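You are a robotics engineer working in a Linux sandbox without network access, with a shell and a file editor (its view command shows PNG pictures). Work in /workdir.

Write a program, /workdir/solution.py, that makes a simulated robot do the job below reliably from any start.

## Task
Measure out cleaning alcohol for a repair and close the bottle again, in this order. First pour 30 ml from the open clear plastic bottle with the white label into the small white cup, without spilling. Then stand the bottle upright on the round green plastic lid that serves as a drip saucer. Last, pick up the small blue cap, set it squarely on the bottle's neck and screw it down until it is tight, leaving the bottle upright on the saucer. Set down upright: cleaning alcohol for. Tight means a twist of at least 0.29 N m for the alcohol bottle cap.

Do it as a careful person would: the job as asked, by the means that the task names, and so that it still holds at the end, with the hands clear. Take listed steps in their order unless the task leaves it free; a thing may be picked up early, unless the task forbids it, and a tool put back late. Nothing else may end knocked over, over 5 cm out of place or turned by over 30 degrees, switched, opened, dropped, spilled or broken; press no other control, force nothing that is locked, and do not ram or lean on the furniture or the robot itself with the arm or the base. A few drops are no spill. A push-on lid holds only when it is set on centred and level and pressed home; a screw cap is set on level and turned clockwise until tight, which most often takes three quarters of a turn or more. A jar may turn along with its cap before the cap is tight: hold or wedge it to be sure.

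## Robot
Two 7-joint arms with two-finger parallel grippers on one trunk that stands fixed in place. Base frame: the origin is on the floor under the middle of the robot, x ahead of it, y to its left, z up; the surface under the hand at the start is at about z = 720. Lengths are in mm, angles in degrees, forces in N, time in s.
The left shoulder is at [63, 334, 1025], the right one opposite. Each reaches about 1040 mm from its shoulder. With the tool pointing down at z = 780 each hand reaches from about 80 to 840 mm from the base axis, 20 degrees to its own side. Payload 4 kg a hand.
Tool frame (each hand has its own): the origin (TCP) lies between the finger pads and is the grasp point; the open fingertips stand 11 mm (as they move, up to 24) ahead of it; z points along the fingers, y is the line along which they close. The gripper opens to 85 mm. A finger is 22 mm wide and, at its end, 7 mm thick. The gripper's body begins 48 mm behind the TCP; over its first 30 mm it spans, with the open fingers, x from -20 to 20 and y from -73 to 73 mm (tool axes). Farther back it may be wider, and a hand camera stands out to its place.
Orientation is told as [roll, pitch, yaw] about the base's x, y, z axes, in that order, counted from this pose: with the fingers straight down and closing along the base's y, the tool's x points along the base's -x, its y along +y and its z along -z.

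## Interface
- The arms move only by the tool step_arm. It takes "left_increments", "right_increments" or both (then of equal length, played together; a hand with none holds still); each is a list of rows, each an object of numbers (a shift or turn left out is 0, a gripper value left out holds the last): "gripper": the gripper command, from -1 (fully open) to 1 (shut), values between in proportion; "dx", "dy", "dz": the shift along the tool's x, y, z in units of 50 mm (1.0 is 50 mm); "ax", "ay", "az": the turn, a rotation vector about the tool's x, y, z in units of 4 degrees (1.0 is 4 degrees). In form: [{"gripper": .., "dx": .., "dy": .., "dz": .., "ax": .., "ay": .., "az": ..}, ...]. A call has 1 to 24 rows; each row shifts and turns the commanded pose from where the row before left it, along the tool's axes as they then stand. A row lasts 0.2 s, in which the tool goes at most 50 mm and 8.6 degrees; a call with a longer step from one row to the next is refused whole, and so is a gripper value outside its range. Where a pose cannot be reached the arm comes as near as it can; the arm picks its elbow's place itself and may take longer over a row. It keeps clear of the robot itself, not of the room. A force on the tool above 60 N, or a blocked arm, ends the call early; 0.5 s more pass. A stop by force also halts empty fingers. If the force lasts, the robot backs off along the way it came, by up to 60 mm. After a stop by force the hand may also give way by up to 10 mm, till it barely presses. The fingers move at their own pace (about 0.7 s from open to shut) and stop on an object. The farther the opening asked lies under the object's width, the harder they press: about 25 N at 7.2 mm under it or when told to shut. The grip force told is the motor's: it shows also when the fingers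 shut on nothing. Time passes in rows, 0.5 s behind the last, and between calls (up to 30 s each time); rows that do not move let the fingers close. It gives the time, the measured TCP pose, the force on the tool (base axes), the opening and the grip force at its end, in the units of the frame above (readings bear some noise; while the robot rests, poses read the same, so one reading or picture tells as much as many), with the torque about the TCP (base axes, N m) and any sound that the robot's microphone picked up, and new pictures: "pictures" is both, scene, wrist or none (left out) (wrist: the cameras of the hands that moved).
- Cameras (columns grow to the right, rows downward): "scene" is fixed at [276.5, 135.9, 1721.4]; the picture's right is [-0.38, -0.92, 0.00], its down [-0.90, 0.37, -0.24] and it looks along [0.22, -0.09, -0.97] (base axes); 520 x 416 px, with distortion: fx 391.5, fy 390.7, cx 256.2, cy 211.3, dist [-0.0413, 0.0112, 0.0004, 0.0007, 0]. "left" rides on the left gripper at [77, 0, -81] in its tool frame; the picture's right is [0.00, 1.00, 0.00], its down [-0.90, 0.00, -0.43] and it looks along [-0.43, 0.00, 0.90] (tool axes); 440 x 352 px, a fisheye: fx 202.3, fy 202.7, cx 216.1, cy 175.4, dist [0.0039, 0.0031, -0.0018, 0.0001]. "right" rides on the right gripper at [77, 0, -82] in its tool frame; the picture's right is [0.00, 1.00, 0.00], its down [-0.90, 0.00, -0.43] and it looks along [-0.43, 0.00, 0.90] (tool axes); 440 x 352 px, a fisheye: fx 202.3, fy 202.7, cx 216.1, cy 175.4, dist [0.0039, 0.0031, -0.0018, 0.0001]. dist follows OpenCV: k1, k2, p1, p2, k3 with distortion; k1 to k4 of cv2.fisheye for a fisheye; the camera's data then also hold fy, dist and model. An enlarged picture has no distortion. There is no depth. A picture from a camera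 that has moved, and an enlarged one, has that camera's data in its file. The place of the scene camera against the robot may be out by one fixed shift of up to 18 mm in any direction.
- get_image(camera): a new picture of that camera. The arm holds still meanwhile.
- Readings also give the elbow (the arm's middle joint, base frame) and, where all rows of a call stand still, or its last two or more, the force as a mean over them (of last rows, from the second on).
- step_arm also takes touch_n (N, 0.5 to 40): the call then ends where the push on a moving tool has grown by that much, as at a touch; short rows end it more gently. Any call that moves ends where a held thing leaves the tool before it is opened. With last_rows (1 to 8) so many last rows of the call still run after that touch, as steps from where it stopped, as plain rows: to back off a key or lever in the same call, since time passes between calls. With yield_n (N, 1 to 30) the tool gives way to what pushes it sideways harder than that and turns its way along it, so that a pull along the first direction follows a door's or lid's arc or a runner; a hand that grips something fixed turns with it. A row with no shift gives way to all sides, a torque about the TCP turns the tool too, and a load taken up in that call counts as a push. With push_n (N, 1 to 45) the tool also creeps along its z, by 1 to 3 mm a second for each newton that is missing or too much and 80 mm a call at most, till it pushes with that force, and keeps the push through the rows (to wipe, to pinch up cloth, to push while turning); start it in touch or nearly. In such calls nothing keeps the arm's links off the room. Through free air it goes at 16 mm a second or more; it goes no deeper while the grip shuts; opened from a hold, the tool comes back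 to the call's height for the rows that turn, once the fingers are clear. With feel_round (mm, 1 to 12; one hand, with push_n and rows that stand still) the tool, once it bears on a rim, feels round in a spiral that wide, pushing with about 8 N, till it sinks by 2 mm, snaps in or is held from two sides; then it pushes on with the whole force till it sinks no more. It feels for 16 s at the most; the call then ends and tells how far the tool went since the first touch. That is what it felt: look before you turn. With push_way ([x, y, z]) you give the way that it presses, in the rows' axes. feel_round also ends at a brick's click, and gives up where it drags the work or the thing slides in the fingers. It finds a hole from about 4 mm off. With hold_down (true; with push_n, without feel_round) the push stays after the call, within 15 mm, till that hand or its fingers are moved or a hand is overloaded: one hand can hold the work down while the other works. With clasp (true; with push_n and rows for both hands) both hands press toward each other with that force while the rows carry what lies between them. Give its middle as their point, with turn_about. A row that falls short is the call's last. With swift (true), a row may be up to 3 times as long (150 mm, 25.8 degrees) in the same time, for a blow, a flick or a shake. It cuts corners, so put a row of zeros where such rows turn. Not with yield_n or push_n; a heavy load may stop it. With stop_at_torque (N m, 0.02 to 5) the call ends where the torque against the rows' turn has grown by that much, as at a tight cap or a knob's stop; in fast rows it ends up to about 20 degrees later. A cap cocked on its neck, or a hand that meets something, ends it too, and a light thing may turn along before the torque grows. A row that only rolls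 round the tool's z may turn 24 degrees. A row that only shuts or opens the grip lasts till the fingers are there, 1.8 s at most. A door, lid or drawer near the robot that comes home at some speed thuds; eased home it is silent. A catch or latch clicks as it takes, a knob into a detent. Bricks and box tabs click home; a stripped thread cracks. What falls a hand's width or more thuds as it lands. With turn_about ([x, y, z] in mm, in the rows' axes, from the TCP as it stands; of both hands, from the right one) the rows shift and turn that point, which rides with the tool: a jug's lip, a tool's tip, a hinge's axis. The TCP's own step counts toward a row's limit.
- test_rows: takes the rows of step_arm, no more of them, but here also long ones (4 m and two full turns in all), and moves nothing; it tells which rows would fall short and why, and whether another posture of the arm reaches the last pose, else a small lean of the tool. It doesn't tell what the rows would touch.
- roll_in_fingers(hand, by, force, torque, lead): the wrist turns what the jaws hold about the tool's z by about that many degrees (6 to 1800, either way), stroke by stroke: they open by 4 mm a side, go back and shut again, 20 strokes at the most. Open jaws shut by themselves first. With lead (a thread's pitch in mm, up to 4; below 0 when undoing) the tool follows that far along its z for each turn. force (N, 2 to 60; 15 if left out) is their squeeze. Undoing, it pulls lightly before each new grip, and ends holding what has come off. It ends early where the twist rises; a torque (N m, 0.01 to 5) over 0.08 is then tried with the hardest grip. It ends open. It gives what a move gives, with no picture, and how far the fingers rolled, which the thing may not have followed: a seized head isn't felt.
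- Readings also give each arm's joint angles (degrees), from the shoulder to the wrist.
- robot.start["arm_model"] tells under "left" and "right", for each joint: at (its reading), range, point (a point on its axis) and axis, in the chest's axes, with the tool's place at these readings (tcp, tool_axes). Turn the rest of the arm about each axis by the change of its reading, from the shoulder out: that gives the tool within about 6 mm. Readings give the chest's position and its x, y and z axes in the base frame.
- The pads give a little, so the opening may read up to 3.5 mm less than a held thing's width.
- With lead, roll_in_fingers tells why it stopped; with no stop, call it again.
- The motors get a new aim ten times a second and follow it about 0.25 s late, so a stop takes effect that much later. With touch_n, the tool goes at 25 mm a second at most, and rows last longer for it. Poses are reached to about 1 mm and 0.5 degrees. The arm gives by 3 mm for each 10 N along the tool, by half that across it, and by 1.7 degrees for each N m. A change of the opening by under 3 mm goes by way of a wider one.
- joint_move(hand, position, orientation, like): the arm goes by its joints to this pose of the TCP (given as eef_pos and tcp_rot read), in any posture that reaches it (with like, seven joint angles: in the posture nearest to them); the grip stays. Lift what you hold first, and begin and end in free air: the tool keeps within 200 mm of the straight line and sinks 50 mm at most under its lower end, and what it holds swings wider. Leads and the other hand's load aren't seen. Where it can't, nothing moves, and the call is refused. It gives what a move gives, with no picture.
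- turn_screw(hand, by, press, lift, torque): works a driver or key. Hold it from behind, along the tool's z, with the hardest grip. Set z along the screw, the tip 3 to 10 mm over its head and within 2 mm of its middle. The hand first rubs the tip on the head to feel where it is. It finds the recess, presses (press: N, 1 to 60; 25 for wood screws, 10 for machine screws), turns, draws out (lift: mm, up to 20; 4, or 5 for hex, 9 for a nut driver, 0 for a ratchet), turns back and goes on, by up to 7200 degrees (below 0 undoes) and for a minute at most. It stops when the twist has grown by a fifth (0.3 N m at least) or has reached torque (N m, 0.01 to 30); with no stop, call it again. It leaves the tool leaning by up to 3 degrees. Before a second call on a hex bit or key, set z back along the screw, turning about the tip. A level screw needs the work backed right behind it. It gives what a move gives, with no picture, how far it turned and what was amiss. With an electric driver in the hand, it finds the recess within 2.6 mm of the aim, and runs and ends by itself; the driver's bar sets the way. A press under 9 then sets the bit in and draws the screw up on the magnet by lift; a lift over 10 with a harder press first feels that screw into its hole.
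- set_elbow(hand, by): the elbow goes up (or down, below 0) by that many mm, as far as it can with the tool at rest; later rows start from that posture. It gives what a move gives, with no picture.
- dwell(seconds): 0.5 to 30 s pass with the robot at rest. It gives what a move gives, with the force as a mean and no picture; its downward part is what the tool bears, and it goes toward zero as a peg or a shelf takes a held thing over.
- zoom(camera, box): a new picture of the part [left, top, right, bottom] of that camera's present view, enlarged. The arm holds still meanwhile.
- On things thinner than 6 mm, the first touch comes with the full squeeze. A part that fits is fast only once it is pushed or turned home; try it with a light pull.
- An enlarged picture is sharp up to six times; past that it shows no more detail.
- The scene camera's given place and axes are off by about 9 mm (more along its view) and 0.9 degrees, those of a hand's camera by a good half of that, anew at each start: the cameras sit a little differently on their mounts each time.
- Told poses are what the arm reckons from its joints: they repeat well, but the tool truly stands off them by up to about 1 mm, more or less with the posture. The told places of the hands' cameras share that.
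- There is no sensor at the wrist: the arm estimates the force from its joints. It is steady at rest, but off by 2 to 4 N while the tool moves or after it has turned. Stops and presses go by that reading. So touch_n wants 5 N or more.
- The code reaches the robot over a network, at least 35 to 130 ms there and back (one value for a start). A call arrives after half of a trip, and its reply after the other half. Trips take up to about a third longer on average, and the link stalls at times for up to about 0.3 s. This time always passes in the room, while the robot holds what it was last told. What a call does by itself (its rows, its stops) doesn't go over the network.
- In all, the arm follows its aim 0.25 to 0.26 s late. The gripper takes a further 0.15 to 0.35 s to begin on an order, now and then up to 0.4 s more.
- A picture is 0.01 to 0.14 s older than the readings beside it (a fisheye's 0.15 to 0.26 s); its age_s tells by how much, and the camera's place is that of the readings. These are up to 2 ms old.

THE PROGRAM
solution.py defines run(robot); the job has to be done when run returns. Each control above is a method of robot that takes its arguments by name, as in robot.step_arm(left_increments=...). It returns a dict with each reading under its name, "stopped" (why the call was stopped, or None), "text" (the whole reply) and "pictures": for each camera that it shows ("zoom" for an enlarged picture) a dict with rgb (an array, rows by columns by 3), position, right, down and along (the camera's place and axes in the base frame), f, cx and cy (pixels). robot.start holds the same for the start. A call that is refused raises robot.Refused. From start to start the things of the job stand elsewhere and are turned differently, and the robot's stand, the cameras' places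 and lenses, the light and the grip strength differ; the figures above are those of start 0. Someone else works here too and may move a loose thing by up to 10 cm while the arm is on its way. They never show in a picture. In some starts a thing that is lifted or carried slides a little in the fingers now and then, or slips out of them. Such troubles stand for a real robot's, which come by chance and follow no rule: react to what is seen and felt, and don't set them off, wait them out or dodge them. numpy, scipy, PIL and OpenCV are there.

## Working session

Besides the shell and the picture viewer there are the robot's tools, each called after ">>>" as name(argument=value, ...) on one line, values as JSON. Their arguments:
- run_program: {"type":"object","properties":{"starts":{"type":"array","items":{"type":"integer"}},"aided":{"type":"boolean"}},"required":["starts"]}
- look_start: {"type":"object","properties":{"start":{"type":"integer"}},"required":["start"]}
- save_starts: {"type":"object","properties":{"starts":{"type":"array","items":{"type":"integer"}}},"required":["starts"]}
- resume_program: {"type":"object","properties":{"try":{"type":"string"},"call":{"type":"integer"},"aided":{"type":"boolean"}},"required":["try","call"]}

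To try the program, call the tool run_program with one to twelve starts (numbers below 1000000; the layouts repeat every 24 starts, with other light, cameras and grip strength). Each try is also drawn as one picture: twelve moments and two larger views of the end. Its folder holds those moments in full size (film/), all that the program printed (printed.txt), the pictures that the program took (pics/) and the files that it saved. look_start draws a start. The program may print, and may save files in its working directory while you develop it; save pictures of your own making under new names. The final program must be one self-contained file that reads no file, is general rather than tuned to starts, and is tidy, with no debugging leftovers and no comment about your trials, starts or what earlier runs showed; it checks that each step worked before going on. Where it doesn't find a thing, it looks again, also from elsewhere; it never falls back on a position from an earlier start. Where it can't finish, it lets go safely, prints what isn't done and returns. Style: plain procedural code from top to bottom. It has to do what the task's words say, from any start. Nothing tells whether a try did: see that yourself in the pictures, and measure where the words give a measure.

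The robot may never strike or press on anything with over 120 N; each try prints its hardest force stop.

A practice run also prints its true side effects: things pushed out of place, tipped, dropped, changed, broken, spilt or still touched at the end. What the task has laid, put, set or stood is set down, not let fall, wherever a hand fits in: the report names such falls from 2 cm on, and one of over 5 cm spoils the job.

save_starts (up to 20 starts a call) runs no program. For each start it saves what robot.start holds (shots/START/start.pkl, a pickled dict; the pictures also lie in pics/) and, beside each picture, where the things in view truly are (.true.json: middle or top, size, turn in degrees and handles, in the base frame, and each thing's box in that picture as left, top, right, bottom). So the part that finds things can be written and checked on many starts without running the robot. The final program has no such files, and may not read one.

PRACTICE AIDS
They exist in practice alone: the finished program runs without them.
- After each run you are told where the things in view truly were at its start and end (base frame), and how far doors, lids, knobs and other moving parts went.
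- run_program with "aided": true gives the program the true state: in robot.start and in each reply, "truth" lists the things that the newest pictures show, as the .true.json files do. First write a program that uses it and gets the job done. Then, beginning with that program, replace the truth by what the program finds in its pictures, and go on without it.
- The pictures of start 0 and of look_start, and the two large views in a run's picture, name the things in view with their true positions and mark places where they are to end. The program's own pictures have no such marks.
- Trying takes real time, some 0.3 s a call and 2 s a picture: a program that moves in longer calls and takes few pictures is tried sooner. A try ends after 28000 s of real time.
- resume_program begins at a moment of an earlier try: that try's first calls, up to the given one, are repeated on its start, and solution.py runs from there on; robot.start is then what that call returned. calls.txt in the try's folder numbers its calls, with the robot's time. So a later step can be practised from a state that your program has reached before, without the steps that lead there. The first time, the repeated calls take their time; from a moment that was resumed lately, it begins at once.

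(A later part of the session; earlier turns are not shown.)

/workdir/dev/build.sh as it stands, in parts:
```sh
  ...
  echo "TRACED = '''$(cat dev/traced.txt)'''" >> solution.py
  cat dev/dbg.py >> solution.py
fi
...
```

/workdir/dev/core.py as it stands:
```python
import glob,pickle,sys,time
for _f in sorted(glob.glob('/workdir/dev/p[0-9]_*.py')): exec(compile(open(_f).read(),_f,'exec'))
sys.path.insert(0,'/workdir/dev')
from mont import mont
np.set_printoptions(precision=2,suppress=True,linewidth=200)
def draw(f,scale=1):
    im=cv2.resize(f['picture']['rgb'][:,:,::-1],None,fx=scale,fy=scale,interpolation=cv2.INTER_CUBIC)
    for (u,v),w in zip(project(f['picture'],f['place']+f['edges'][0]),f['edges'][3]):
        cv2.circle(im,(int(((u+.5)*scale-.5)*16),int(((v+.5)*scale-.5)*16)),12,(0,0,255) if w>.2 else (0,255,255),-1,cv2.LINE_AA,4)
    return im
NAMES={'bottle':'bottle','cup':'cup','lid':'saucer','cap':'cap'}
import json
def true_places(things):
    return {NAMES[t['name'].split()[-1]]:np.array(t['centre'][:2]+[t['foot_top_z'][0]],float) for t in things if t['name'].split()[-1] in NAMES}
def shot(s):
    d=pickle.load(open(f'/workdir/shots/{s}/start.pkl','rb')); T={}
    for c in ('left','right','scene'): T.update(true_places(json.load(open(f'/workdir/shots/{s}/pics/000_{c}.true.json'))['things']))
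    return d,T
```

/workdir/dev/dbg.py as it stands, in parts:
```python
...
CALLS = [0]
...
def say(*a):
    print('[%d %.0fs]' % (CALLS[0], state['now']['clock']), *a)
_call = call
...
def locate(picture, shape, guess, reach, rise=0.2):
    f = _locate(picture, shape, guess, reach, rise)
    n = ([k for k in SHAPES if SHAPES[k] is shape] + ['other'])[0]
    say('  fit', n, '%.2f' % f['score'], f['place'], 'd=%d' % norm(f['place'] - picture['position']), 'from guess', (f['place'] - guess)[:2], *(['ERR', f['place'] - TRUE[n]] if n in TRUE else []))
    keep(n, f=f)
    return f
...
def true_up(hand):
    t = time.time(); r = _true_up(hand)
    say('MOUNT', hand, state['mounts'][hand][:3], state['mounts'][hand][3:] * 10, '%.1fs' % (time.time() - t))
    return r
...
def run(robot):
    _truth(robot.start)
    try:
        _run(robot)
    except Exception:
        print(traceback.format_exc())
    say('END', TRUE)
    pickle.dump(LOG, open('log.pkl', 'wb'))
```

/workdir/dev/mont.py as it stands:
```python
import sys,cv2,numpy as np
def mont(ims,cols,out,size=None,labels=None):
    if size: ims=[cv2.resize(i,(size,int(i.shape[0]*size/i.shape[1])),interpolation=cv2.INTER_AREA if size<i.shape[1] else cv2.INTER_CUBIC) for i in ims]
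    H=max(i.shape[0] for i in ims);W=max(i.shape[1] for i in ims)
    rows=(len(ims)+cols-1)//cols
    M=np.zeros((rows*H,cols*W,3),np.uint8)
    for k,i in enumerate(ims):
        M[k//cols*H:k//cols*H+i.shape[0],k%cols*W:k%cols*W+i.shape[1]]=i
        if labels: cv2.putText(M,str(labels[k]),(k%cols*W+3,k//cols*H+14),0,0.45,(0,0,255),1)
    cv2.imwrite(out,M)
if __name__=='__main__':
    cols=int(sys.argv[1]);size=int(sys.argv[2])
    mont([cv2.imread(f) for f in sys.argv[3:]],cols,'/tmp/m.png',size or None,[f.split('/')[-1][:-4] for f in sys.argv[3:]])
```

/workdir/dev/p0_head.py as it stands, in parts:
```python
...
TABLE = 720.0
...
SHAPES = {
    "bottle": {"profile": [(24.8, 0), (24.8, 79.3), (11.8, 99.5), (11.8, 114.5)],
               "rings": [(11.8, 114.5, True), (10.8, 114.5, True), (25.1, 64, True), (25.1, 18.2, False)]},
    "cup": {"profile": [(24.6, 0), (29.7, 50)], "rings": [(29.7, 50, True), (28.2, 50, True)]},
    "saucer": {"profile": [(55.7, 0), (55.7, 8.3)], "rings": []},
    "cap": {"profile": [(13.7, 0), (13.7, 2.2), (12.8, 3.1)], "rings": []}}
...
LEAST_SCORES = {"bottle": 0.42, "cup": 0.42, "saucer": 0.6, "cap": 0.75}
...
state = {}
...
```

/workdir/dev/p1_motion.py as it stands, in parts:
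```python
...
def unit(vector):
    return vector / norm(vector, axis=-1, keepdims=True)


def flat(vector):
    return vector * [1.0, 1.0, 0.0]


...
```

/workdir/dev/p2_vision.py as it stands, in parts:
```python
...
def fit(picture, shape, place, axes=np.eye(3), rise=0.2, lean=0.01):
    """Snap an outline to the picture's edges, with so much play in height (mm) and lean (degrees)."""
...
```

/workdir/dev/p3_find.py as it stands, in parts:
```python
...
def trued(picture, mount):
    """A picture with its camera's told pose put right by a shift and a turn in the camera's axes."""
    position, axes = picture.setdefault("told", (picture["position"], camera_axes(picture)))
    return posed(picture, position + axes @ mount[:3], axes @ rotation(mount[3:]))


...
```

>>> run_program(starts=[0,5,6,3,13,20], aided=true)

```text
start 0: the program ran to its end; ended at 89 s after 51 calls; force stops 0; side effects: none; picture: runs/014_start0/film.png
truly, at the start (base frame, mm): cleaning alcohol bottle middle [400.0, 193.0, 777.0], turned 6.0 degrees; parts washing cup middle [651.0, 241.0, 745.0], turned -153.0 degrees; green plastic lid middle [748.0, 26.0, 724.0], turned 176.0 degrees; alcohol bottle cap middle [550.0, -105.0, 721.0], turned 90.0 degrees; blackened fuse middle [550.0, -255.0, 723.0], turned 100.0 degrees; glass fuse middle [500.0, -255.0, 723.0], turned 100.0 degrees; dusting brush middle [548.0, -415.0, 724.0], turned 10.0 degrees
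truly, at the end (base frame, mm): cleaning alcohol bottle middle [400.0, 193.0, 777.0], turned 6.0 degrees; parts washing cup middle [651.0, 241.0, 745.0], turned -153.0 degrees; green plastic lid middle [748.0, 26.0, 724.0], turned 176.0 degrees; dusting brush middle [548.0, -415.0, 724.0], turned 10.0 degrees; sorting tray middle [430.0, -540.0, 731.0], turned 90.0 degrees; grey 9 V battery middle [578.0, -500.0, 728.0], turned -180.0 degrees; blue 9 V battery middle [578.0, -540.0, 728.0], turned -180.0 degrees; glass fuse middle [500.0, -255.0, 723.0], turned 100.0 degrees; blackened fuse middle [550.0, -255.0, 723.0], turned 100.0 degrees; alcohol bottle cap middle [550.0, -105.0, 721.0], turned 90.0 degrees
truly, parts that move: spares drawer slides from 0 (shut) to 280 (open) mm: 0 at the start, 0 to 0 on the way, 0 at the end; tool drawer slides from 0 (shut) to 280 (open) mm: 0 at the start, 0 to 0 on the way, 0 at the end
0.9]
[18 39s]   fit saucer 0.93 [749.6  31.2 722.5] d=350 from guess [-5.5  1.2] ERR [1.6 5.2 2.5]
[19 39s]   fit cap 0.40 [561.8 -86.8 717.1] d=428 from guess [ 2.  22.8] ERR [11.8 18.2 -2.9]
[22 44s]   fit bottle 0.68 [395.7 194.2 725. ] d=373 from guess [-11.2   0.5] ERR [-4.3  1.2  5. ]
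[23 44s]   fit cup 0.75 [646.6 242.9 724. ] d=373 from guess [-3.1 -4. ] ERR [-4.4  1.9  4. ]
[24 44s]   fit saucer 0.96 [744.8  28.4 718.9] d=393 from guess [-4.9 -2.7] ERR [-3.2  2.4 -1.1]
[25 44s]   fit cap 0.69 [ 546.3 -105.   718.6] d=389 from guess [-13.5   4.7] ERR [-3.7  0.  -1.4]
[25 44s] MOUNT left [ 1.6 -0.2  2.9] [0.7 8.1 2. ] 0.1s
[26 52s] >> survey right
[29 57s]   fit bottle 0.75 [399.6 197.9 716.8] d=537 from guess [3.9 3.7] ERR [-0.4  4.9 -3.2]
[30 57s]   fit cup 0.78 [652.2 242.2 718.8] d=592 from guess [ 5.6 -0.7] ERR [ 1.2  1.2 -1.2]
[31 57s]   fit saucer 0.95 [748.4  28.6 718.5] d=524 from guess [3.6 0.2] ERR [ 0.4  2.6 -1.5]
[32 57s]   fit cap 0.99 [ 551.  -102.2  715. ] d=418 from guess [-8.8  7.4] ERR [ 1.   2.8 -5. ]
[35 67s]   fit bottle 0.79 [395.4 199.4 716.8] d=559 from guess [-4.2  1.5] ERR [-4.6  6.4 -3.2]
[36 67s]   fit cup 0.75 [647.  243.3 718.1] d=592 from guess [-5.2  1.1] ERR [-4.   2.3 -1.9]
[37 67s]   fit saucer 0.96 [745.4  30.6 715.1] d=484 from guess [-2.9  2. ] ERR [-2.6  4.6 -4.9]
[38 67s]   fit cap 0.99 [ 547.2 -101.5  715.6] d=367 from guess [-3.8  0.7] ERR [-2.8  3.5 -4.4]
[41 75s]   fit bottle 0.26 [433.3 203.9 725.4] d=542 from guess [37.9  4.5] ERR [33.3 10.9  5.4]
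[42 75s]   fit cup 0.78 [650.4 243.1 719. ] d=499 from guess [ 3.4 -0.3] ERR [-0.6  2.1 -1. ]
[43 75s]   fit saucer 0.95 [748.   28.8 717.6] d=373 from guess [ 2.6 -1.9] ERR [ 0.   2.8 -2.4]
[44 75s]   fit cap 0.99 [ 549.2 -102.9  714.5] d=383 from guess [ 2.  -1.4] ERR [-0.8  2.1 -5.5]
[47 81s]   fit bottle 0.06 [430.5 225.4 717.8] d=477 from guess [35.1 26. ] ERR [30.5 32.4 -2.2]
[48 81s]   fit cup 0.16 [658.7 245.7 715.7] d=493 from guess [8.3 2.7] ERR [ 7.7  4.7 -4.3]
[49 81s]   fit saucer 0.95 [748.8  25.9 719. ] d=409 from guess [ 0.8 -2.9] ERR [ 0.8 -0.1 -1. ]
[50 81s]   fit cap 0.99 [ 551.3 -104.9  717.9] d=334 from guess [ 2.1 -2. ] ERR [ 1.3  0.1 -2.1]
[50 81s] MOUNT right [ 0.2  1.  -3.5] [-1.2  3.7  0.1] 0.1s
[51 89s] END {'bottle': array([400., 193., 720.]), 'bottle_': (6.0, 0), 'cup': array([651., 241., 720.]), 'cup_': (-153.0, 0), 'saucer': array([748.,  26., 720.]), 'saucer_': (176.0, 0), 'cap': array([ 550., -105.,  720.]), 'cap_': (90.0, 0)}

start 5: the program ran to its end; ended at 91 s after 50 calls; force stops 0; side effects: none; picture: runs/014_start5/film.png
truly, at the start (base frame, mm): cleaning alcohol bottle middle [299.0, 235.0, 777.0], turned -122.0 degrees; parts washing cup middle [660.0, 317.0, 745.0], turned 6.0 degrees; green plastic lid middle [703.0, 170.0, 724.0], turned 107.0 degrees; alcohol bottle cap middle [500.0, 30.0, 721.0], turned 90.0 degrees; blackened fuse middle [500.0, -120.0, 723.0], turned 100.0 degrees
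truly, at the end (base frame, mm): cleaning alcohol bottle middle [299.0, 235.0, 777.0], turned -122.0 degrees; parts washing cup middle [660.0, 317.0, 745.0], turned 6.0 degrees; green plastic lid middle [703.0, 170.0, 724.0], turned 107.0 degrees; grey 9 V battery middle [528.0, -450.0, 728.0], turned -180.0 degrees; blue 9 V battery middle [528.0, -490.0, 728.0], turned -180.0 degrees; dusting brush middle [498.0, -365.0, 724.0], turned 10.0 degrees; sorting tray middle [380.0, -490.0, 731.0], turned 90.0 degrees; glass fuse middle [450.0, -120.0, 723.0], turned 100.0 degrees; blackened fuse middle [500.0, -120.0, 723.0], turned 100.0 degrees
truly, parts that move: spares drawer slides from 0 (shut) to 280 (open) mm: 0 at the start, 0 to 0 on the way, 0 at the end; tool drawer slides from 0 (shut) to 280 (open) mm: 0 at the start, 0 to 0 on the way, 0 at the end
.  28.9 -3.4]
[15 31s]   fit saucer 0.96 [700.7 170.3 713.2] d=395 from guess [1.7 2.7] ERR [-2.3  0.3 -6.8]
[16 31s]   fit cap 0.99 [497.6  29.1 707.7] d=404 from guess [2.4 1.1] ERR [ -2.4  -0.9 -12.3]
[19 40s]   fit cup 0.30 [659.5 312.7 718.1] d=397 from guess [5.8 0.4] ERR [-0.5 -4.3 -1.9]
[20 40s]   fit saucer 0.95 [701.2 169.6 712.3] d=352 from guess [ 0.5 -0.7] ERR [-1.8 -0.4 -7.7]
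[21 40s]   fit cap 0.85 [495.6  29.8 707.1] d=425 from guess [-2.   0.7] ERR [ -4.4  -0.2 -12.9]
[24 45s]   fit bottle 0.69 [299.2 232.2 715.4] d=438 from guess [ 3.9 -2.4] ERR [ 0.2 -2.8 -4.6]
[25 45s]   fit cup 0.63 [657.7 309.8 716.6] d=413 from guess [ 4.  -2.5] ERR [-2.3 -7.2 -3.4]
[26 45s]   fit saucer 0.95 [701.7 166.  711.8] d=381 from guess [ 0.4 -3.6] ERR [-1.3 -4.  -8.2]
[27 45s]   fit cap 0.99 [497.7  26.7 711.5] d=351 from guess [ 2.1 -3.1] ERR [-2.3 -3.3 -8.5]
[27 45s] MOUNT left [-3.6 -3.9 -7.8] [-1.9  4.1 -3. ] 0.1s
[28 54s] >> survey right
[31 58s]   fit bottle 0.65 [304.  240.3 712.4] d=587 from guess [4.9 8.1] ERR [ 5.   5.3 -7.6]
[32 58s]   fit cup 0.82 [668.4 321.9 712.9] d=655 from guess [10.8 12.1] ERR [ 8.4  4.9 -7.1]
[33 58s]   fit saucer 0.96 [708.7 171.5 715. ] d=572 from guess [7.  5.5] ERR [ 5.7  1.5 -5. ]
[34 58s]   fit cap 0.99 [505.1  33.6 711.5] d=450 from guess [7.4 6.9] ERR [ 5.1  3.6 -8.5]
[37 68s]   fit bottle 0.46 [299.2 243.2 717.4] d=621 from guess [-4.8  2.9] ERR [ 0.2  8.2 -2.6]
[38 68s]   fit saucer 0.96 [704.  174.3 716. ] d=556 from guess [-4.7  2.7] ERR [ 1.   4.3 -4. ]
[39 68s]   fit cap 0.98 [500.6  36.3 714. ] d=434 from guess [-4.5  2.7] ERR [ 0.6  6.3 -6. ]
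[42 77s]   fit cup 0.78 [667.4 314.2 719.3] d=551 from guess [-1.  -7.7] ERR [ 7.4 -2.8 -0.7]
[43 77s]   fit saucer 0.94 [709.  174.1 714.8] d=450 from guess [ 5.  -0.2] ERR [ 6.   4.1 -5.2]
[44 77s]   fit cap 0.25 [472.5  16.  716.3] d=441 from guess [-28.1 -20.3] ERR [-27.5 -14.   -3.7]
[47 83s]   fit cup 0.16 [632.4 316.3 723. ] d=534 from guess [-35.1   2.1] ERR [-27.6  -0.7   3. ]
[48 83s]   fit saucer 0.96 [709.3 168.9 712.6] d=460 from guess [ 0.3 -5.1] ERR [ 6.3 -1.1 -7.4]
[49 83s]   fit cap 0.98 [505.2  29.9 712.5] d=364 from guess [ 4.6 -6.4] ERR [ 5.2 -0.1 -7.5]
[49 83s] MOUNT right [ 1.4  1.1 -6.9] [-3.3  2.1 -2.8] 0.1s
[50 91s] END {'bottle': array([299., 235., 720.]), 'bottle_': (-122.0, 0), 'cup': array([660., 317., 720.]), 'cup_': (6.0, 0), 'saucer': array([703., 170., 720.]), 'saucer_': (107.0, 0), 'cap': array([500.,  30., 720.]), 'cap_': (90.0, 0)}

start 6: the program ran to its end; ended at 91 s after 51 calls; force stops 0; side effects: none; picture: runs/014_start6/film.png
truly, at the start (base frame, mm): cleaning alcohol bottle middle [758.0, 154.0, 777.0], turned 83.0 degrees; parts washing cup middle [1003.0, 45.0, 745.0], turned 155.0 degrees; green plastic lid middle [984.0, 187.0, 724.0], turned 53.0 degrees
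truly, at the end (base frame, mm): cleaning alcohol bottle middle [758.0, 154.0, 777.0], turned 83.0 degrees; parts washing cup middle [1003.0, 45.0, 745.0], turned 155.0 degrees; green plastic lid middle [984.0, 187.0, 724.0], turned 53.0 degrees; sorting tray middle [480.0, -540.0, 731.0], turned 90.0 degrees; dusting brush middle [598.0, -415.0, 724.0], turned 10.0 degrees; grey 9 V battery middle [628.0, -500.0, 728.0], turned -180.0 degrees; blue 9 V battery middle [628.0, -540.0, 728.0], turned -180.0 degrees; glass fuse middle [734.0, -300.0, 723.0], turned 100.0 degrees
truly, parts that move: spares drawer slides from 0 (shut) to 280 (open) mm: 0 at the start, 0 to 0 on the way, 0 at the end
guess [ 9.7 -9.5] ERR [-13.9  -1.1  -2.2]
[19 40s] >> search left saucer [680.  60. 720.]
[20 40s]   fit saucer 0.41 [966.3 178.1 718. ] d=427 from guess [-9.7 -5.9] ERR [-17.7  -8.9  -2. ]
[21 40s]   fit saucer 0.06 [915.1 152.4 715.8] d=398 from guess [ 19.1 -15.6] ERR [-68.9 -34.6  -4.2]
[22 40s]   fit cap 0.99 [ 781.2 -155.9  708.6] d=450 from guess [ 10.  -20.8] ERR [ -2.8  -5.9 -11.4]
[25 46s]   fit bottle 0.72 [759.8 148.5 709.5] d=407 from guess [ 4.6 -2.2] ERR [  1.8  -5.5 -10.5]
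[26 46s]   fit cup 0.83 [1002.5   39.7  713.4] d=571 from guess [13.4 -4.1] ERR [-0.5 -5.3 -6.6]
[26 46s] >> search left saucer [680.  60. 720.]
[27 46s]   fit saucer 0.93 [986.3 180.8 708.6] d=564 from guess [18.3  4.8] ERR [  2.3  -6.2 -11.4]
[28 46s]   fit cap 0.99 [ 789.3 -160.5  709.6] d=492 from guess [ 8.1 -4.6] ERR [  5.3 -10.5 -10.4]
[28 46s] MOUNT left [-3.6 -2.5 -9. ] [ 4.9 -3.8  0.6] 0.1s
[29 54s] >> survey right
[32 58s]   fit bottle 0.79 [764.8 156.3 708.2] d=597 from guess [5.  7.7] ERR [  6.8   2.3 -11.8]
[33 58s]   fit cap 0.99 [ 787.  -152.2  709. ] d=524 from guess [-2.3  8.3] ERR [  3.   -2.2 -11. ]
[36 68s]   fit bottle 0.73 [760.1 158.9 710.6] d=571 from guess [-4.7  2.7] ERR [ 2.1  4.9 -9.4]
[37 68s]   fit cup 0.85 [1003.8   46.4  710.6] d=654 from guess [1.3 6.7] ERR [ 0.8  1.4 -9.4]
[38 68s]   fit saucer 0.92 [987.1 191.2 708.7] d=716 from guess [ 0.9 10.3] ERR [  3.1   4.2 -11.3]
[39 68s]   fit cap 0.99 [ 784.9 -147.4  709. ] d=446 from guess [-2.2  4.8] ERR [  0.9   2.6 -11. ]
[42 77s]   fit bottle 0.74 [761.6 155.4 711.8] d=444 from guess [ 1.4 -3.5] ERR [ 3.6  1.4 -8.2]
[43 77s]   fit cup 0.68 [997.8  38.6 721.7] d=467 from guess [-6.  -7.8] ERR [-5.2 -6.4  1.7]
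[44 77s]   fit saucer 0.97 [988.1 186.5 712.8] d=536 from guess [ 1.  -4.7] ERR [ 4.1 -0.5 -7.2]
[45 77s]   fit cap 0.99 [ 786.6 -150.5  711.9] d=356 from guess [ 1.7 -3.1] ERR [ 2.6 -0.5 -8.1]
[48 82s]   fit bottle 0.78 [760.6 152.  709.6] d=475 from guess [-0.9 -3.5] ERR [  2.6  -2.  -10.4]
[49 82s]   fit cup 0.81 [1002.1   38.5  713.8] d=585 from guess [ 4.3 -0.1] ERR [-0.9 -6.5 -6.2]
[50 82s]   fit cap 0.99 [ 786.2 -154.5  708.5] d=423 from guess [-0.3 -4. ] ERR [  2.2  -4.5 -11.5]
[50 82s] MOUNT right [-0.4  1.9 -9.2] [-1.3  1.9 -2.4] 0.2s
[51 91s] END {'bottle': array([758., 154., 720.]), 'bottle_': (83.0, 0), 'cup': array([1003.,   45.,  720.]), 'cup_': (155.0, 0), 'saucer': array([984., 187., 720.]), 'saucer_': (53.0, 0), 'cap': array([ 784., -150.,  720.]), 'cap_': (90.0, 0)}

start 3: the program ran to its end; ended at 94 s after 51 calls; force stops 0; side effects: none; picture: runs/014_start3/film.png
truly, at the start (base frame, mm): cleaning alcohol bottle middle [405.0, -212.0, 777.0], turned -64.0 degrees; parts washing cup middle [552.0, 176.0, 745.0], turned -50.0 degrees; green plastic lid middle [602.0, 36.0, 724.0], turned -139.0 degrees; blackened fuse middle [455.0, -350.0, 723.0], turned 100.0 degrees; dusting brush middle [498.0, -465.0, 724.0], turned 10.0 degrees; glass fuse middle [405.0, -350.0, 723.0], turned 100.0 degrees; grey 9 V battery middle [528.0, -550.0, 728.0], turned -180.0 degrees; blue 9 V battery middle [528.0, -590.0, 728.0], turned -180.0 degrees; alcohol bottle cap middle [455.0, -200.0, 721.0], turned 90.0 degrees; sorting tray middle [380.0, -590.0, 731.0], turned 90.0 degrees
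truly, at the end (base frame, mm): cleaning alcohol bottle middle [405.0, -212.0, 777.0], turned -64.0 degrees; parts washing cup middle [552.0, 176.0, 745.0], turned -50.0 degrees; green plastic lid middle [602.0, 36.0, 724.0], turned -139.0 degrees; dusting brush middle [498.0, -465.0, 724.0], turned 10.0 degrees; blackened fuse middle [455.0, -350.0, 723.0], turned 100.0 degrees; glass fuse middle [405.0, -350.0, 723.0], turned 100.0 degrees; grey 9 V battery middle [528.0, -550.0, 728.0], turned -180.0 degrees; blue 9 V battery middle [528.0, -590.0, 728.0], turned -180.0 degrees; sorting tray middle [380.0, -590.0, 731.0], turned 90.0 degrees; alcohol bottle cap middle [455.0, -200.0, 721.0], turned 90.0 degrees
truly, parts that move: spares drawer slides from 0 (shut) to 280 (open) mm: 0 at the start, 0 to 0 on the way, 0 at the end; tool drawer slides from 0 (shut) to 280 (open) mm: 0 at the start, 0 to 0 on the way, 0 at the end
14 [ 442.9 -205.2  726. ] d=538 from guess [39.3 11.6] ERR [37.9  6.8  6. ]
[19 40s]   fit cup 0.53 [553.7 176.  725.8] d=376 from guess [0.6 4.3] ERR [ 1.7 -0.   5.8]
[20 40s]   fit saucer 0.72 [603.8  35.8 723.9] d=363 from guess [1.1 6.6] ERR [ 1.8 -0.2  3.9]
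[21 40s]   fit cap 0.28 [ 434.5 -201.   718.8] d=544 from guess [-18.1  17. ] ERR [-20.5  -1.   -1.2]
[24 47s]   fit bottle 0.18 [ 405.7 -208.5  721.9] d=470 from guess [2.1 8.4] ERR [0.7 3.5 1.9]
[25 47s]   fit cup 0.67 [554.4 181.1 724.5] d=338 from guess [0.6 5.1] ERR [2.4 5.1 4.5]
[26 47s]   fit saucer 0.93 [603.6  40.9 725.5] d=336 from guess [-0.2  5.2] ERR [1.6 4.9 5.5]
[27 47s]   fit cap 0.99 [ 453.6 -204.   711.4] d=463 from guess [ 0.9 14. ] ERR [-1.4 -4.  -8.6]
[27 47s] MOUNT left [-1.3  2.8  5.5] [-5.  3. -1.] 0.1s
[28 56s] >> survey right
[31 60s]   fit bottle 0.63 [ 410.1 -209.7  711.7] d=414 from guess [6.5 7.1] ERR [ 5.1  2.3 -8.3]
[32 60s]   fit cup 0.73 [555.1 169.4 713.2] d=523 from guess [  0.8 -11.7] ERR [ 3.1 -6.6 -6.8]
[33 60s]   fit saucer 0.67 [604.2  31.2 714.1] d=464 from guess [ 0.6 -9.8] ERR [ 2.2 -4.8 -5.9]
[34 60s]   fit cap 0.99 [ 459.8 -198.6  701.3] d=419 from guess [6.2 5.4] ERR [  4.8   1.4 -18.7]
[37 70s]   fit bottle 0.25 [ 413.1 -203.3  716.2] d=358 from guess [2.9 6.4] ERR [ 8.1  8.7 -3.8]
[38 70s]   fit cup 0.68 [553.1 172.1 717.8] d=520 from guess [-2.   2.8] ERR [ 1.1 -3.9 -2.2]
[39 70s]   fit saucer 0.58 [602.5  35.6 716.5] d=434 from guess [-1.7  4.4] ERR [ 0.5 -0.4 -3.5]
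[40 70s]   fit cap 0.99 [ 457.2 -190.5  704.4] d=360 from guess [-2.6  8.1] ERR [  2.2   9.5 -15.6]
[43 79s]   fit cup 0.66 [565.7 167.3 714.8] d=469 from guess [12.6 -4.8] ERR [13.7 -8.7 -5.2]
[44 79s]   fit saucer 0.34 [612.6  32.5 714.6] d=387 from guess [8.4 1.3] ERR [10.6 -3.5 -5.4]
[47 85s]   fit bottle 0.58 [ 411.  -210.3  708.2] d=383 from guess [ 0.8 -0.6] ERR [  6.    1.7 -11.8]
[48 85s]   fit cup 0.25 [592.6 138.6 718.8] d=406 from guess [ 26.9 -28.8] ERR [ 40.6 -37.4  -1.2]
[49 85s]   fit saucer 0.39 [604.2  32.3 713. ] d=363 from guess [-0.   1.1] ERR [ 2.2 -3.7 -7. ]
[50 85s]   fit cap 0.99 [ 457.8 -202.3  700.3] d=374 from guess [  0.6 -11.7] ERR [  2.8  -2.3 -19.7]
[50 85s] MOUNT right [ -1.1   0.7 -13.1] [-5.6  3.5 -1.2] 0.1s
[51 94s] END {'bottle': array([ 405., -212.,  720.]), 'bottle_': (-64.0, 0), 'cup': array([552., 176., 720.]), 'cup_': (-50.0, 0), 'saucer': array([602.,  36., 720.]), 'saucer_': (-139.0, 0), 'cap': array([ 455., -200.,  720.]), 'cap_': (90.0, 0)}

start 13: the program ran to its end; ended at 91 s after 48 calls; force stops 0; side effects: none; picture: runs/014_start13/film.png
truly, at the start (base frame, mm): cleaning alcohol bottle middle [367.0, -28.0, 777.0], turned 106.0 degrees; parts washing cup middle [319.0, 97.0, 745.0], turned -105.0 degrees; green plastic lid middle [575.0, 55.0, 724.0], turned -5.0 degrees; alcohol bottle cap middle [390.0, -150.0, 721.0], turned 90.0 degrees; blackened fuse middle [390.0, -300.0, 723.0], turned 100.0 degrees; glass fuse middle [340.0, -300.0, 723.0], turned 100.0 degrees; dusting brush middle [498.0, -415.0, 724.0], turned 10.0 degrees; grey 9 V battery middle [528.0, -500.0, 728.0], turned -180.0 degrees
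truly, at the end (base frame, mm): cleaning alcohol bottle middle [367.0, -28.0, 777.0], turned 106.0 degrees; parts washing cup middle [319.0, 97.0, 745.0], turned -105.0 degrees; green plastic lid middle [575.0, 55.0, 724.0], turned -5.0 degrees; dusting brush middle [498.0, -415.0, 724.0], turned 10.0 degrees; grey 9 V battery middle [528.0, -500.0, 728.0], turned -180.0 degrees; blue 9 V battery middle [528.0, -540.0, 728.0], turned -180.0 degrees; sorting tray middle [380.0, -540.0, 731.0], turned 90.0 degrees; blackened fuse middle [390.0, -300.0, 723.0], turned 100.0 degrees; glass fuse middle [340.0, -300.0, 723.0], turned 100.0 degrees; alcohol bottle cap middle [390.0, -150.0, 721.0], turned 90.0 degrees
truly, parts that move: spares drawer slides from 0 (shut) to 280 (open) mm: 0 at the start, 0 to 0 on the way, 0 at the end; tool drawer slides from 0 (shut) to 280 (open) mm: 0 at the start, 0 to 0 on the way, 0 at the end
.7] ERR [-7.4 -6.9  1.4]
[13 29s]   fit cup 0.73 [313.9  92.1 722.4] d=418 from guess [-11.1  -0.3] ERR [-5.1 -4.9  2.4]
[14 29s]   fit saucer 0.95 [568.9  47.9 723.5] d=383 from guess [-10.5  -0.5] ERR [-6.1 -7.1  3.5]
[15 29s]   fit cap 0.99 [ 380.1 -165.   715.3] d=538 from guess [-12.1  -4.2] ERR [ -9.9 -15.   -4.7]
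[18 38s]   fit saucer 0.82 [578.   48.9 719.2] d=373 from guess [9.1 1. ] ERR [ 3.  -6.1 -0.8]
[19 38s]   fit cap 0.44 [ 395.  -153.6  719.5] d=540 from guess [14.9 11.4] ERR [ 5.  -3.6 -0.5]
[22 44s]   fit bottle 0.73 [373.1 -26.8 719.3] d=394 from guess [13.5  8.2] ERR [ 6.1  1.2 -0.7]
[23 44s]   fit cup 0.52 [326.5  98.6 720.7] d=397 from guess [12.6  6.5] ERR [7.5 1.6 0.7]
[24 44s]   fit saucer 0.95 [581.6  55.5 720.1] d=337 from guess [3.6 6.6] ERR [6.6 0.5 0.1]
[25 44s]   fit cap 0.99 [ 392.4 -153.3  710.3] d=449 from guess [12.4 11.6] ERR [ 2.4 -3.3 -9.7]
[25 44s] MOUNT left [-6.8  2.9  0.3] [-4.9  1.6 -2.6] 0.1s
[26 53s] >> survey right
[29 57s]   fit bottle 0.44 [370.9 -23.9 724.4] d=427 from guess [-2.3  2.9] ERR [3.9 4.1 4.4]
[30 57s]   fit cup 0.45 [321.8 104.3 721. ] d=495 from guess [-4.7  5.7] ERR [2.8 7.3 1. ]
[31 57s]   fit saucer 0.95 [578.7  58.8 722. ] d=465 from guess [-3.   3.3] ERR [3.7 3.8 2. ]
[32 57s]   fit cap 0.99 [ 392.9 -146.3  723.2] d=405 from guess [0.5 7.1] ERR [2.9 3.7 3.2]
[35 67s]   fit bottle 0.72 [365.  -24.3 723.3] d=422 from guess [-5.9 -0.4] ERR [-2.   3.7  3.3]
[36 67s]   fit cup 0.73 [312.2 106.7 716.8] d=521 from guess [-9.6  2.4] ERR [-6.8  9.7 -3.2]
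[37 67s]   fit saucer 0.94 [573.8  58.1 721.1] d=444 from guess [-4.9 -0.7] ERR [-1.2  3.1  1.1]
[38 67s]   fit cap 0.67 [ 387.5 -147.2  722.4] d=372 from guess [-5.4 -1. ] ERR [-2.5  2.8  2.4]
[41 76s]   fit saucer 0.36 [576.6  59.2 724.9] d=403 from guess [2.8 1.1] ERR [1.6 4.2 4.9]
[44 82s]   fit bottle 0.43 [371.5 -27.2 722.7] d=378 from guess [ 6.5 -2.9] ERR [4.5 0.8 2.7]
[45 82s]   fit cup 0.34 [319.6 101.9 717.4] d=449 from guess [ 7.3 -4.8] ERR [ 0.6  4.9 -2.6]
[46 82s]   fit saucer 0.76 [580.7  55.4 724.2] d=362 from guess [ 6.9 -2.7] ERR [5.7 0.4 4.2]
[47 82s]   fit cap 0.99 [ 394.  -149.8  720.8] d=368 from guess [ 1.1 -3.5] ERR [4.  0.2 0.8]
[47 82s] MOUNT right [3.1 3.7 2.3] [ 2.7  0.7 -0.8] 0.1s
[48 91s] END {'bottle': array([367., -28., 720.]), 'bottle_': (106.0, 0), 'cup': array([319.,  97., 720.]), 'cup_': (-105.0, 0), 'saucer': array([575.,  55., 720.]), 'saucer_': (-5.0, 0), 'cap': array([ 390., -150.,  720.]), 'cap_': (90.0, 0)}

start 20: the program ran to its end; ended at 90 s after 53 calls; force stops 0; side effects: none; picture: runs/014_start20/film.png
truly, at the start (base frame, mm): cleaning alcohol bottle middle [700.0, 178.0, 777.0], turned -63.0 degrees; parts washing cup middle [601.0, -100.0, 745.0], turned 8.0 degrees; green plastic lid middle [842.0, -40.0, 724.0], turned -59.0 degrees; alcohol bottle cap middle [699.0, -200.0, 721.0], turned 90.0 degrees; blackened fuse middle [699.0, -350.0, 723.0], turned 100.0 degrees; dusting brush middle [598.0, -465.0, 724.0], turned 10.0 degrees
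truly, at the end (base frame, mm): cleaning alcohol bottle middle [700.0, 178.0, 777.0], turned -63.0 degrees; parts washing cup middle [601.0, -100.0, 745.0], turned 8.0 degrees; green plastic lid middle [842.0, -40.0, 724.0], turned -59.0 degrees; dusting brush middle [598.0, -465.0, 724.0], turned 10.0 degrees; sorting tray middle [480.0, -590.0, 731.0], turned 90.0 degrees; grey 9 V battery middle [628.0, -550.0, 728.0], turned -180.0 degrees; blue 9 V battery middle [628.0, -590.0, 728.0], turned -180.0 degrees; blackened fuse middle [699.0, -350.0, 723.0], turned 100.0 degrees; alcohol bottle cap middle [699.0, -200.0, 721.0], turned 90.0 degrees
truly, parts that move: spares drawer slides from 0 (shut) to 280 (open) mm: 0 at the start, 0 to 0 on the way, 0 at the end
4  717.7] d=427 from guess [  2.9 -12.3] ERR [ -0.9 -11.4  -2.3]
[21 39s]   fit saucer 0.94 [842.4 -43.8 722.1] d=395 from guess [ 2.7 -2.5] ERR [ 0.4 -3.8  2.1]
[22 39s]   fit cap 0.99 [ 700.9 -212.5  715.6] d=477 from guess [-1.8  2.7] ERR [  1.9 -12.5  -4.4]
[25 45s]   fit bottle 0.69 [702.5 180.2 719.9] d=378 from guess [3.8 6.9] ERR [ 2.5  2.2 -0.1]
[26 45s]   fit cup 0.12 [ 592.9 -132.4  724.6] d=402 from guess [ -4.3 -33.2] ERR [ -8.1 -32.4   4.6]
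[27 45s]   fit saucer 0.90 [846.5 -37.7 720.8] d=468 from guess [4.2 6.1] ERR [4.5 2.3 0.8]
[28 45s]   fit cap 0.99 [ 709.4 -206.9  713. ] d=484 from guess [8.6 5.6] ERR [10.4 -6.9 -7. ]
[28 45s] MOUNT left [-3.9  2.7  0.6] [ 0.9 -1.   5.4] 0.1s
[29 53s] >> survey right
[32 58s]   fit bottle 0.75 [700.  177.9 710.2] d=575 from guess [-2.5 -2.2] ERR [ 0.  -0.1 -9.8]
[33 58s]   fit cup 0.82 [ 596.9 -104.5  714.3] d=429 from guess [-0.3 -5.3] ERR [-4.1 -4.5 -5.7]
[34 58s]   fit cap 0.99 [ 698.3 -205.5  706.3] d=478 from guess [-11.1   1.4] ERR [ -0.7  -5.5 -13.7]
[37 67s]   fit bottle 0.68 [706.5 177.5 709.6] d=562 from guess [ 6.5 -0.4] ERR [  6.5  -0.5 -10.4]
[38 67s]   fit cup 0.78 [ 605.9 -103.5  712.7] d=376 from guess [9.  0.9] ERR [ 4.9 -3.5 -7.3]
[39 67s]   fit saucer 0.94 [848.2 -42.8 708.9] d=511 from guess [ 1.7 -5.1] ERR [  6.2  -2.8 -11.1]
[40 67s]   fit cap 0.99 [ 705.4 -203.6  708.2] d=396 from guess [7.1 1.9] ERR [  6.4  -3.6 -11.8]
[43 76s]   fit bottle 0.68 [698.4 175.1 711.9] d=454 from guess [-8.1 -2.4] ERR [-1.6 -2.9 -8.1]
[44 76s]   fit cup 0.77 [ 599.3 -105.   713. ] d=366 from guess [-6.6 -1.5] ERR [-1.7 -5.  -7. ]
[45 76s]   fit saucer 0.94 [840.5 -45.  712.2] d=375 from guess [-7.6 -2.2] ERR [-1.5 -5.  -7.8]
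[46 76s]   fit cap 0.99 [ 697.1 -205.7  710.1] d=361 from guess [-8.3 -2.1] ERR [-1.9 -5.7 -9.9]
[49 82s]   fit bottle 0.72 [695.3 182.4 712.9] d=462 from guess [-3.1  7.3] ERR [-4.7  4.4 -7.1]
[50 82s]   fit cup 0.77 [593.8 -98.1 717.7] d=337 from guess [-5.4  6.9] ERR [-7.2  1.9 -2.3]
[51 82s]   fit saucer 0.95 [836.2 -38.5 714.6] d=448 from guess [-4.4  6.5] ERR [-5.8  1.5 -5.4]
[52 82s]   fit cap 0.99 [ 694.8 -199.7  708.9] d=387 from guess [-2.3  5.9] ERR [ -4.2   0.3 -11.1]
[52 82s] MOUNT right [-6.1 -3.9 -7.1] [ 1.2  2.1 -0.5] 0.1s
[53 90s] END {'bottle': array([700., 178., 720.]), 'bottle_': (-63.0, 0), 'cup': array([ 601., -100.,  720.]), 'cup_': (8.0, 0), 'saucer': array([842., -40., 720.]), 'saucer_': (-59.0, 0), 'cap': array([ 699., -200.,  720.]), 'cap_': (90.0, 0)}
```

```bash
cd /workdir; python3 - <<'E'
s=open('dev/dbg.py').read()
s=s.replace("""    print('[%d %.0fs]' % (CALLS[0], state['now']['clock']), *a)""","""    with open('log.txt', 'a') as f: print('[%d %.0fs]' % (CALLS[0], state['now']['clock']), *a, file=f)""")
s=s.replace("        print(traceback.format_exc())","        print(traceback.format_exc()[-600:]); say(traceback.format_exc())")
open('dev/dbg.py','w').write(s)
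E
cat > /tmp/a.py <<'E'
exec(open('/workdir/dev/core.py').read())
SHAPES['cap']['profile']=[(13.5,0),(13.5,2.2),(12.7,3.0)]
E={n:[] for n in SHAPES}; bad=[]; low=[]
for s in (0,5,6,3,13,20):
    L=pickle.load(open(f'runs/014_start{s}/log.pkl','rb'))
    n0=[int(l.split()[0][1:]) for l in open(f'runs/014_start{s}/printed.txt') if 'survey right' in l][0]
    for hand in ('left','right'):
        LL=[x for x in L if (x['n']>n0)==(hand=='right')]
        ser={n:[] for n in SHAPES}
        for x in LL:
            n=x['kind']; f=x['f']; T=L[-1]['truth'][n]
            ok=f['score']>=LEAST_SCORES[n]; e=norm(flat(f['place']-T))
            if e>25 and f['score']>.3: bad.append((n,round(f['score'],2),int(e)))
            if ok and e<25:
                f=fit(f['picture'],SHAPES[n],f['place'],rise=8); ser[n].append((f,TABLE))
        state.update(series={hand:[v for v in ser.values() if len(v)>1]},mounts={hand:np.zeros(6)},doubts={})
        true_up(hand); m=state['mounts'][hand]; errs=[]
        for n,v in ser.items():
            for f,_ in v:
                T=L[-1]['truth'][n]; p=trued(f['picture'],m)
                g=locate(p,SHAPES[n],T,4,8); c=g['edges'][0].mean(0); ray=unit(T+c-p['position']); e=g['place']-T
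                e2=e-ray*e[2]/ray[2]
                E[n].append([e@ray/norm(T-p['position'])*100,norm(e2),g['score']]); errs.append(e2[:2])
                if norm(e2)>2.5: low.append(draw(g)); print('   ',n,e2,g['score'])
        print(s,hand,m,'mean',np.mean(errs,0),'sd',np.std(errs,0),len(errs))
for n in E: print(n,np.mean(E[n],0),np.std(E[n],0))
print(bad)
if low: mont(low[:12],4,'/tmp/m.png',400)
E
python3 /tmp/a.py
```

```text
0 left [ 1.9  -0.33  3.11  0.06  0.77  0.19] mean [ 1.13 -1.51] sd [0.37 0.3 ] 13
0 right [ 0.97  1.52 -2.73 -0.04  0.24  0.08] mean [-1.2  -0.27] sd [0.46 0.61] 13
5 left [-3.05 -3.81 -7.29 -0.16  0.32 -0.28] mean [-0.8   0.18] sd [0.4 0.3] 12
5 right [ 2.36  1.57 -5.45 -0.25  0.06 -0.24] mean [ 1.43 -0.35] sd [0.41 0.43] 11
    cap [0.47 2.86 0.  ] 0.9893641949711633
6 left [-2.58 -2.12 -9.2   0.56 -0.48  0.06] mean [0.45 1.52] sd [0.61 0.51] 11
    cup [-0.93 -2.69  0.  ] 0.8123075656160766
    saucer [-2.09 -2.56  0.  ] 0.9128959053546484
6 right [-0.37  2.22 -8.76 -0.08  0.18 -0.23] mean [-1.09 -1.68] sd [0.48 0.6 ] 13
    bottle [-2.7  -3.19  0.  ] 0.7071210960948102
    cup [-3.45  0.52  0.  ] 0.49849065795770553
    saucer [-2.71  0.06  0.  ] 0.6925295819251651
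3 left [-1.43  2.77  5.47 -0.49  0.32 -0.09] mean [-1.81 -0.02] sd [0.68 1.2 ] 13
    bottle [ 3.1   1.36 -0.  ] 0.6736516598614115
    cup [-0.96 -5.25  0.  ] 0.7136317494523743
    cup [ 1.36 -3.78  0.  ] 0.7223561430758132
    cup [ 3.65 -1.39  0.  ] 0.691246999594193
    cap [2.01 1.69 0.  ] 0.9879568586918264
    cap [2.31 1.28 0.  ] 0.9913339168399241
3 right [ -1.06   1.07 -12.95  -0.51   0.34  -0.11] mean [ 1.63 -0.71] sd [1.4  2.37] 9
13 left [-6.57  2.91  0.36 -0.48  0.13 -0.25] mean [-1.45 -0.17] sd [0.18 0.36] 13
13 right [ 3.81  3.85  3.23  0.31 -0.05 -0.09] mean [0.95 0.81] sd [0.44 0.63] 10
    saucer [-2.63  1.51  0.  ] 0.924277232750274
    cap [-2.08  2.65  0.  ] 0.9881341907170746
20 left [-3.63  2.35  0.54  0.03 -0.13  0.52] mean [-1.62  0.46] sd [0.51 0.98] 13
    bottle [2.54 1.62 0.  ] 0.7528453727721988
20 right [-5.78 -3.72 -6.78  0.15  0.16 -0.04] mean [1.09 0.61] sd [0.51 0.46] 15
bottle [0.36 1.73 0.68] [0.56 0.72 0.09]
cup [-0.15  1.94  0.73] [0.56 0.96 0.11]
saucer [0.11 1.57 0.93] [0.31 0.6  0.06]
cap [0.21 1.61 0.99] [1.06 0.68 0.02]
[('cup', np.float64(0.71), 25), ('saucer', np.float64(0.51), 28), ('bottle', np.float64(0.33), 414)]
```

```bash
cd /workdir; cat > dev/show.py <<'E'
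# usage: show.py rundir cols size kinds|- from to
exec(open('/workdir/dev/core.py').read())
L=pickle.load(open(sys.argv[1]+'/log.pkl','rb')); kinds=sys.argv[4].split(','); a,b=(int(x) for x in (sys.argv[5:7] or (0,9999)))
L=[x for x in L if (kinds==['-'] or x['kind'] in kinds) and a<=x['n']<=b and 'f' in x]
mont([draw(x['f']) for x in L],int(sys.argv[2]),'/tmp/m.png',int(sys.argv[3]),['%d %s %.2f'%(x['n'],x['kind'],x['f']['score']) for x in L])
E
python3 dev/show.py runs/014_start3 6 300 saucer,cup
```

```text
(no output)
```

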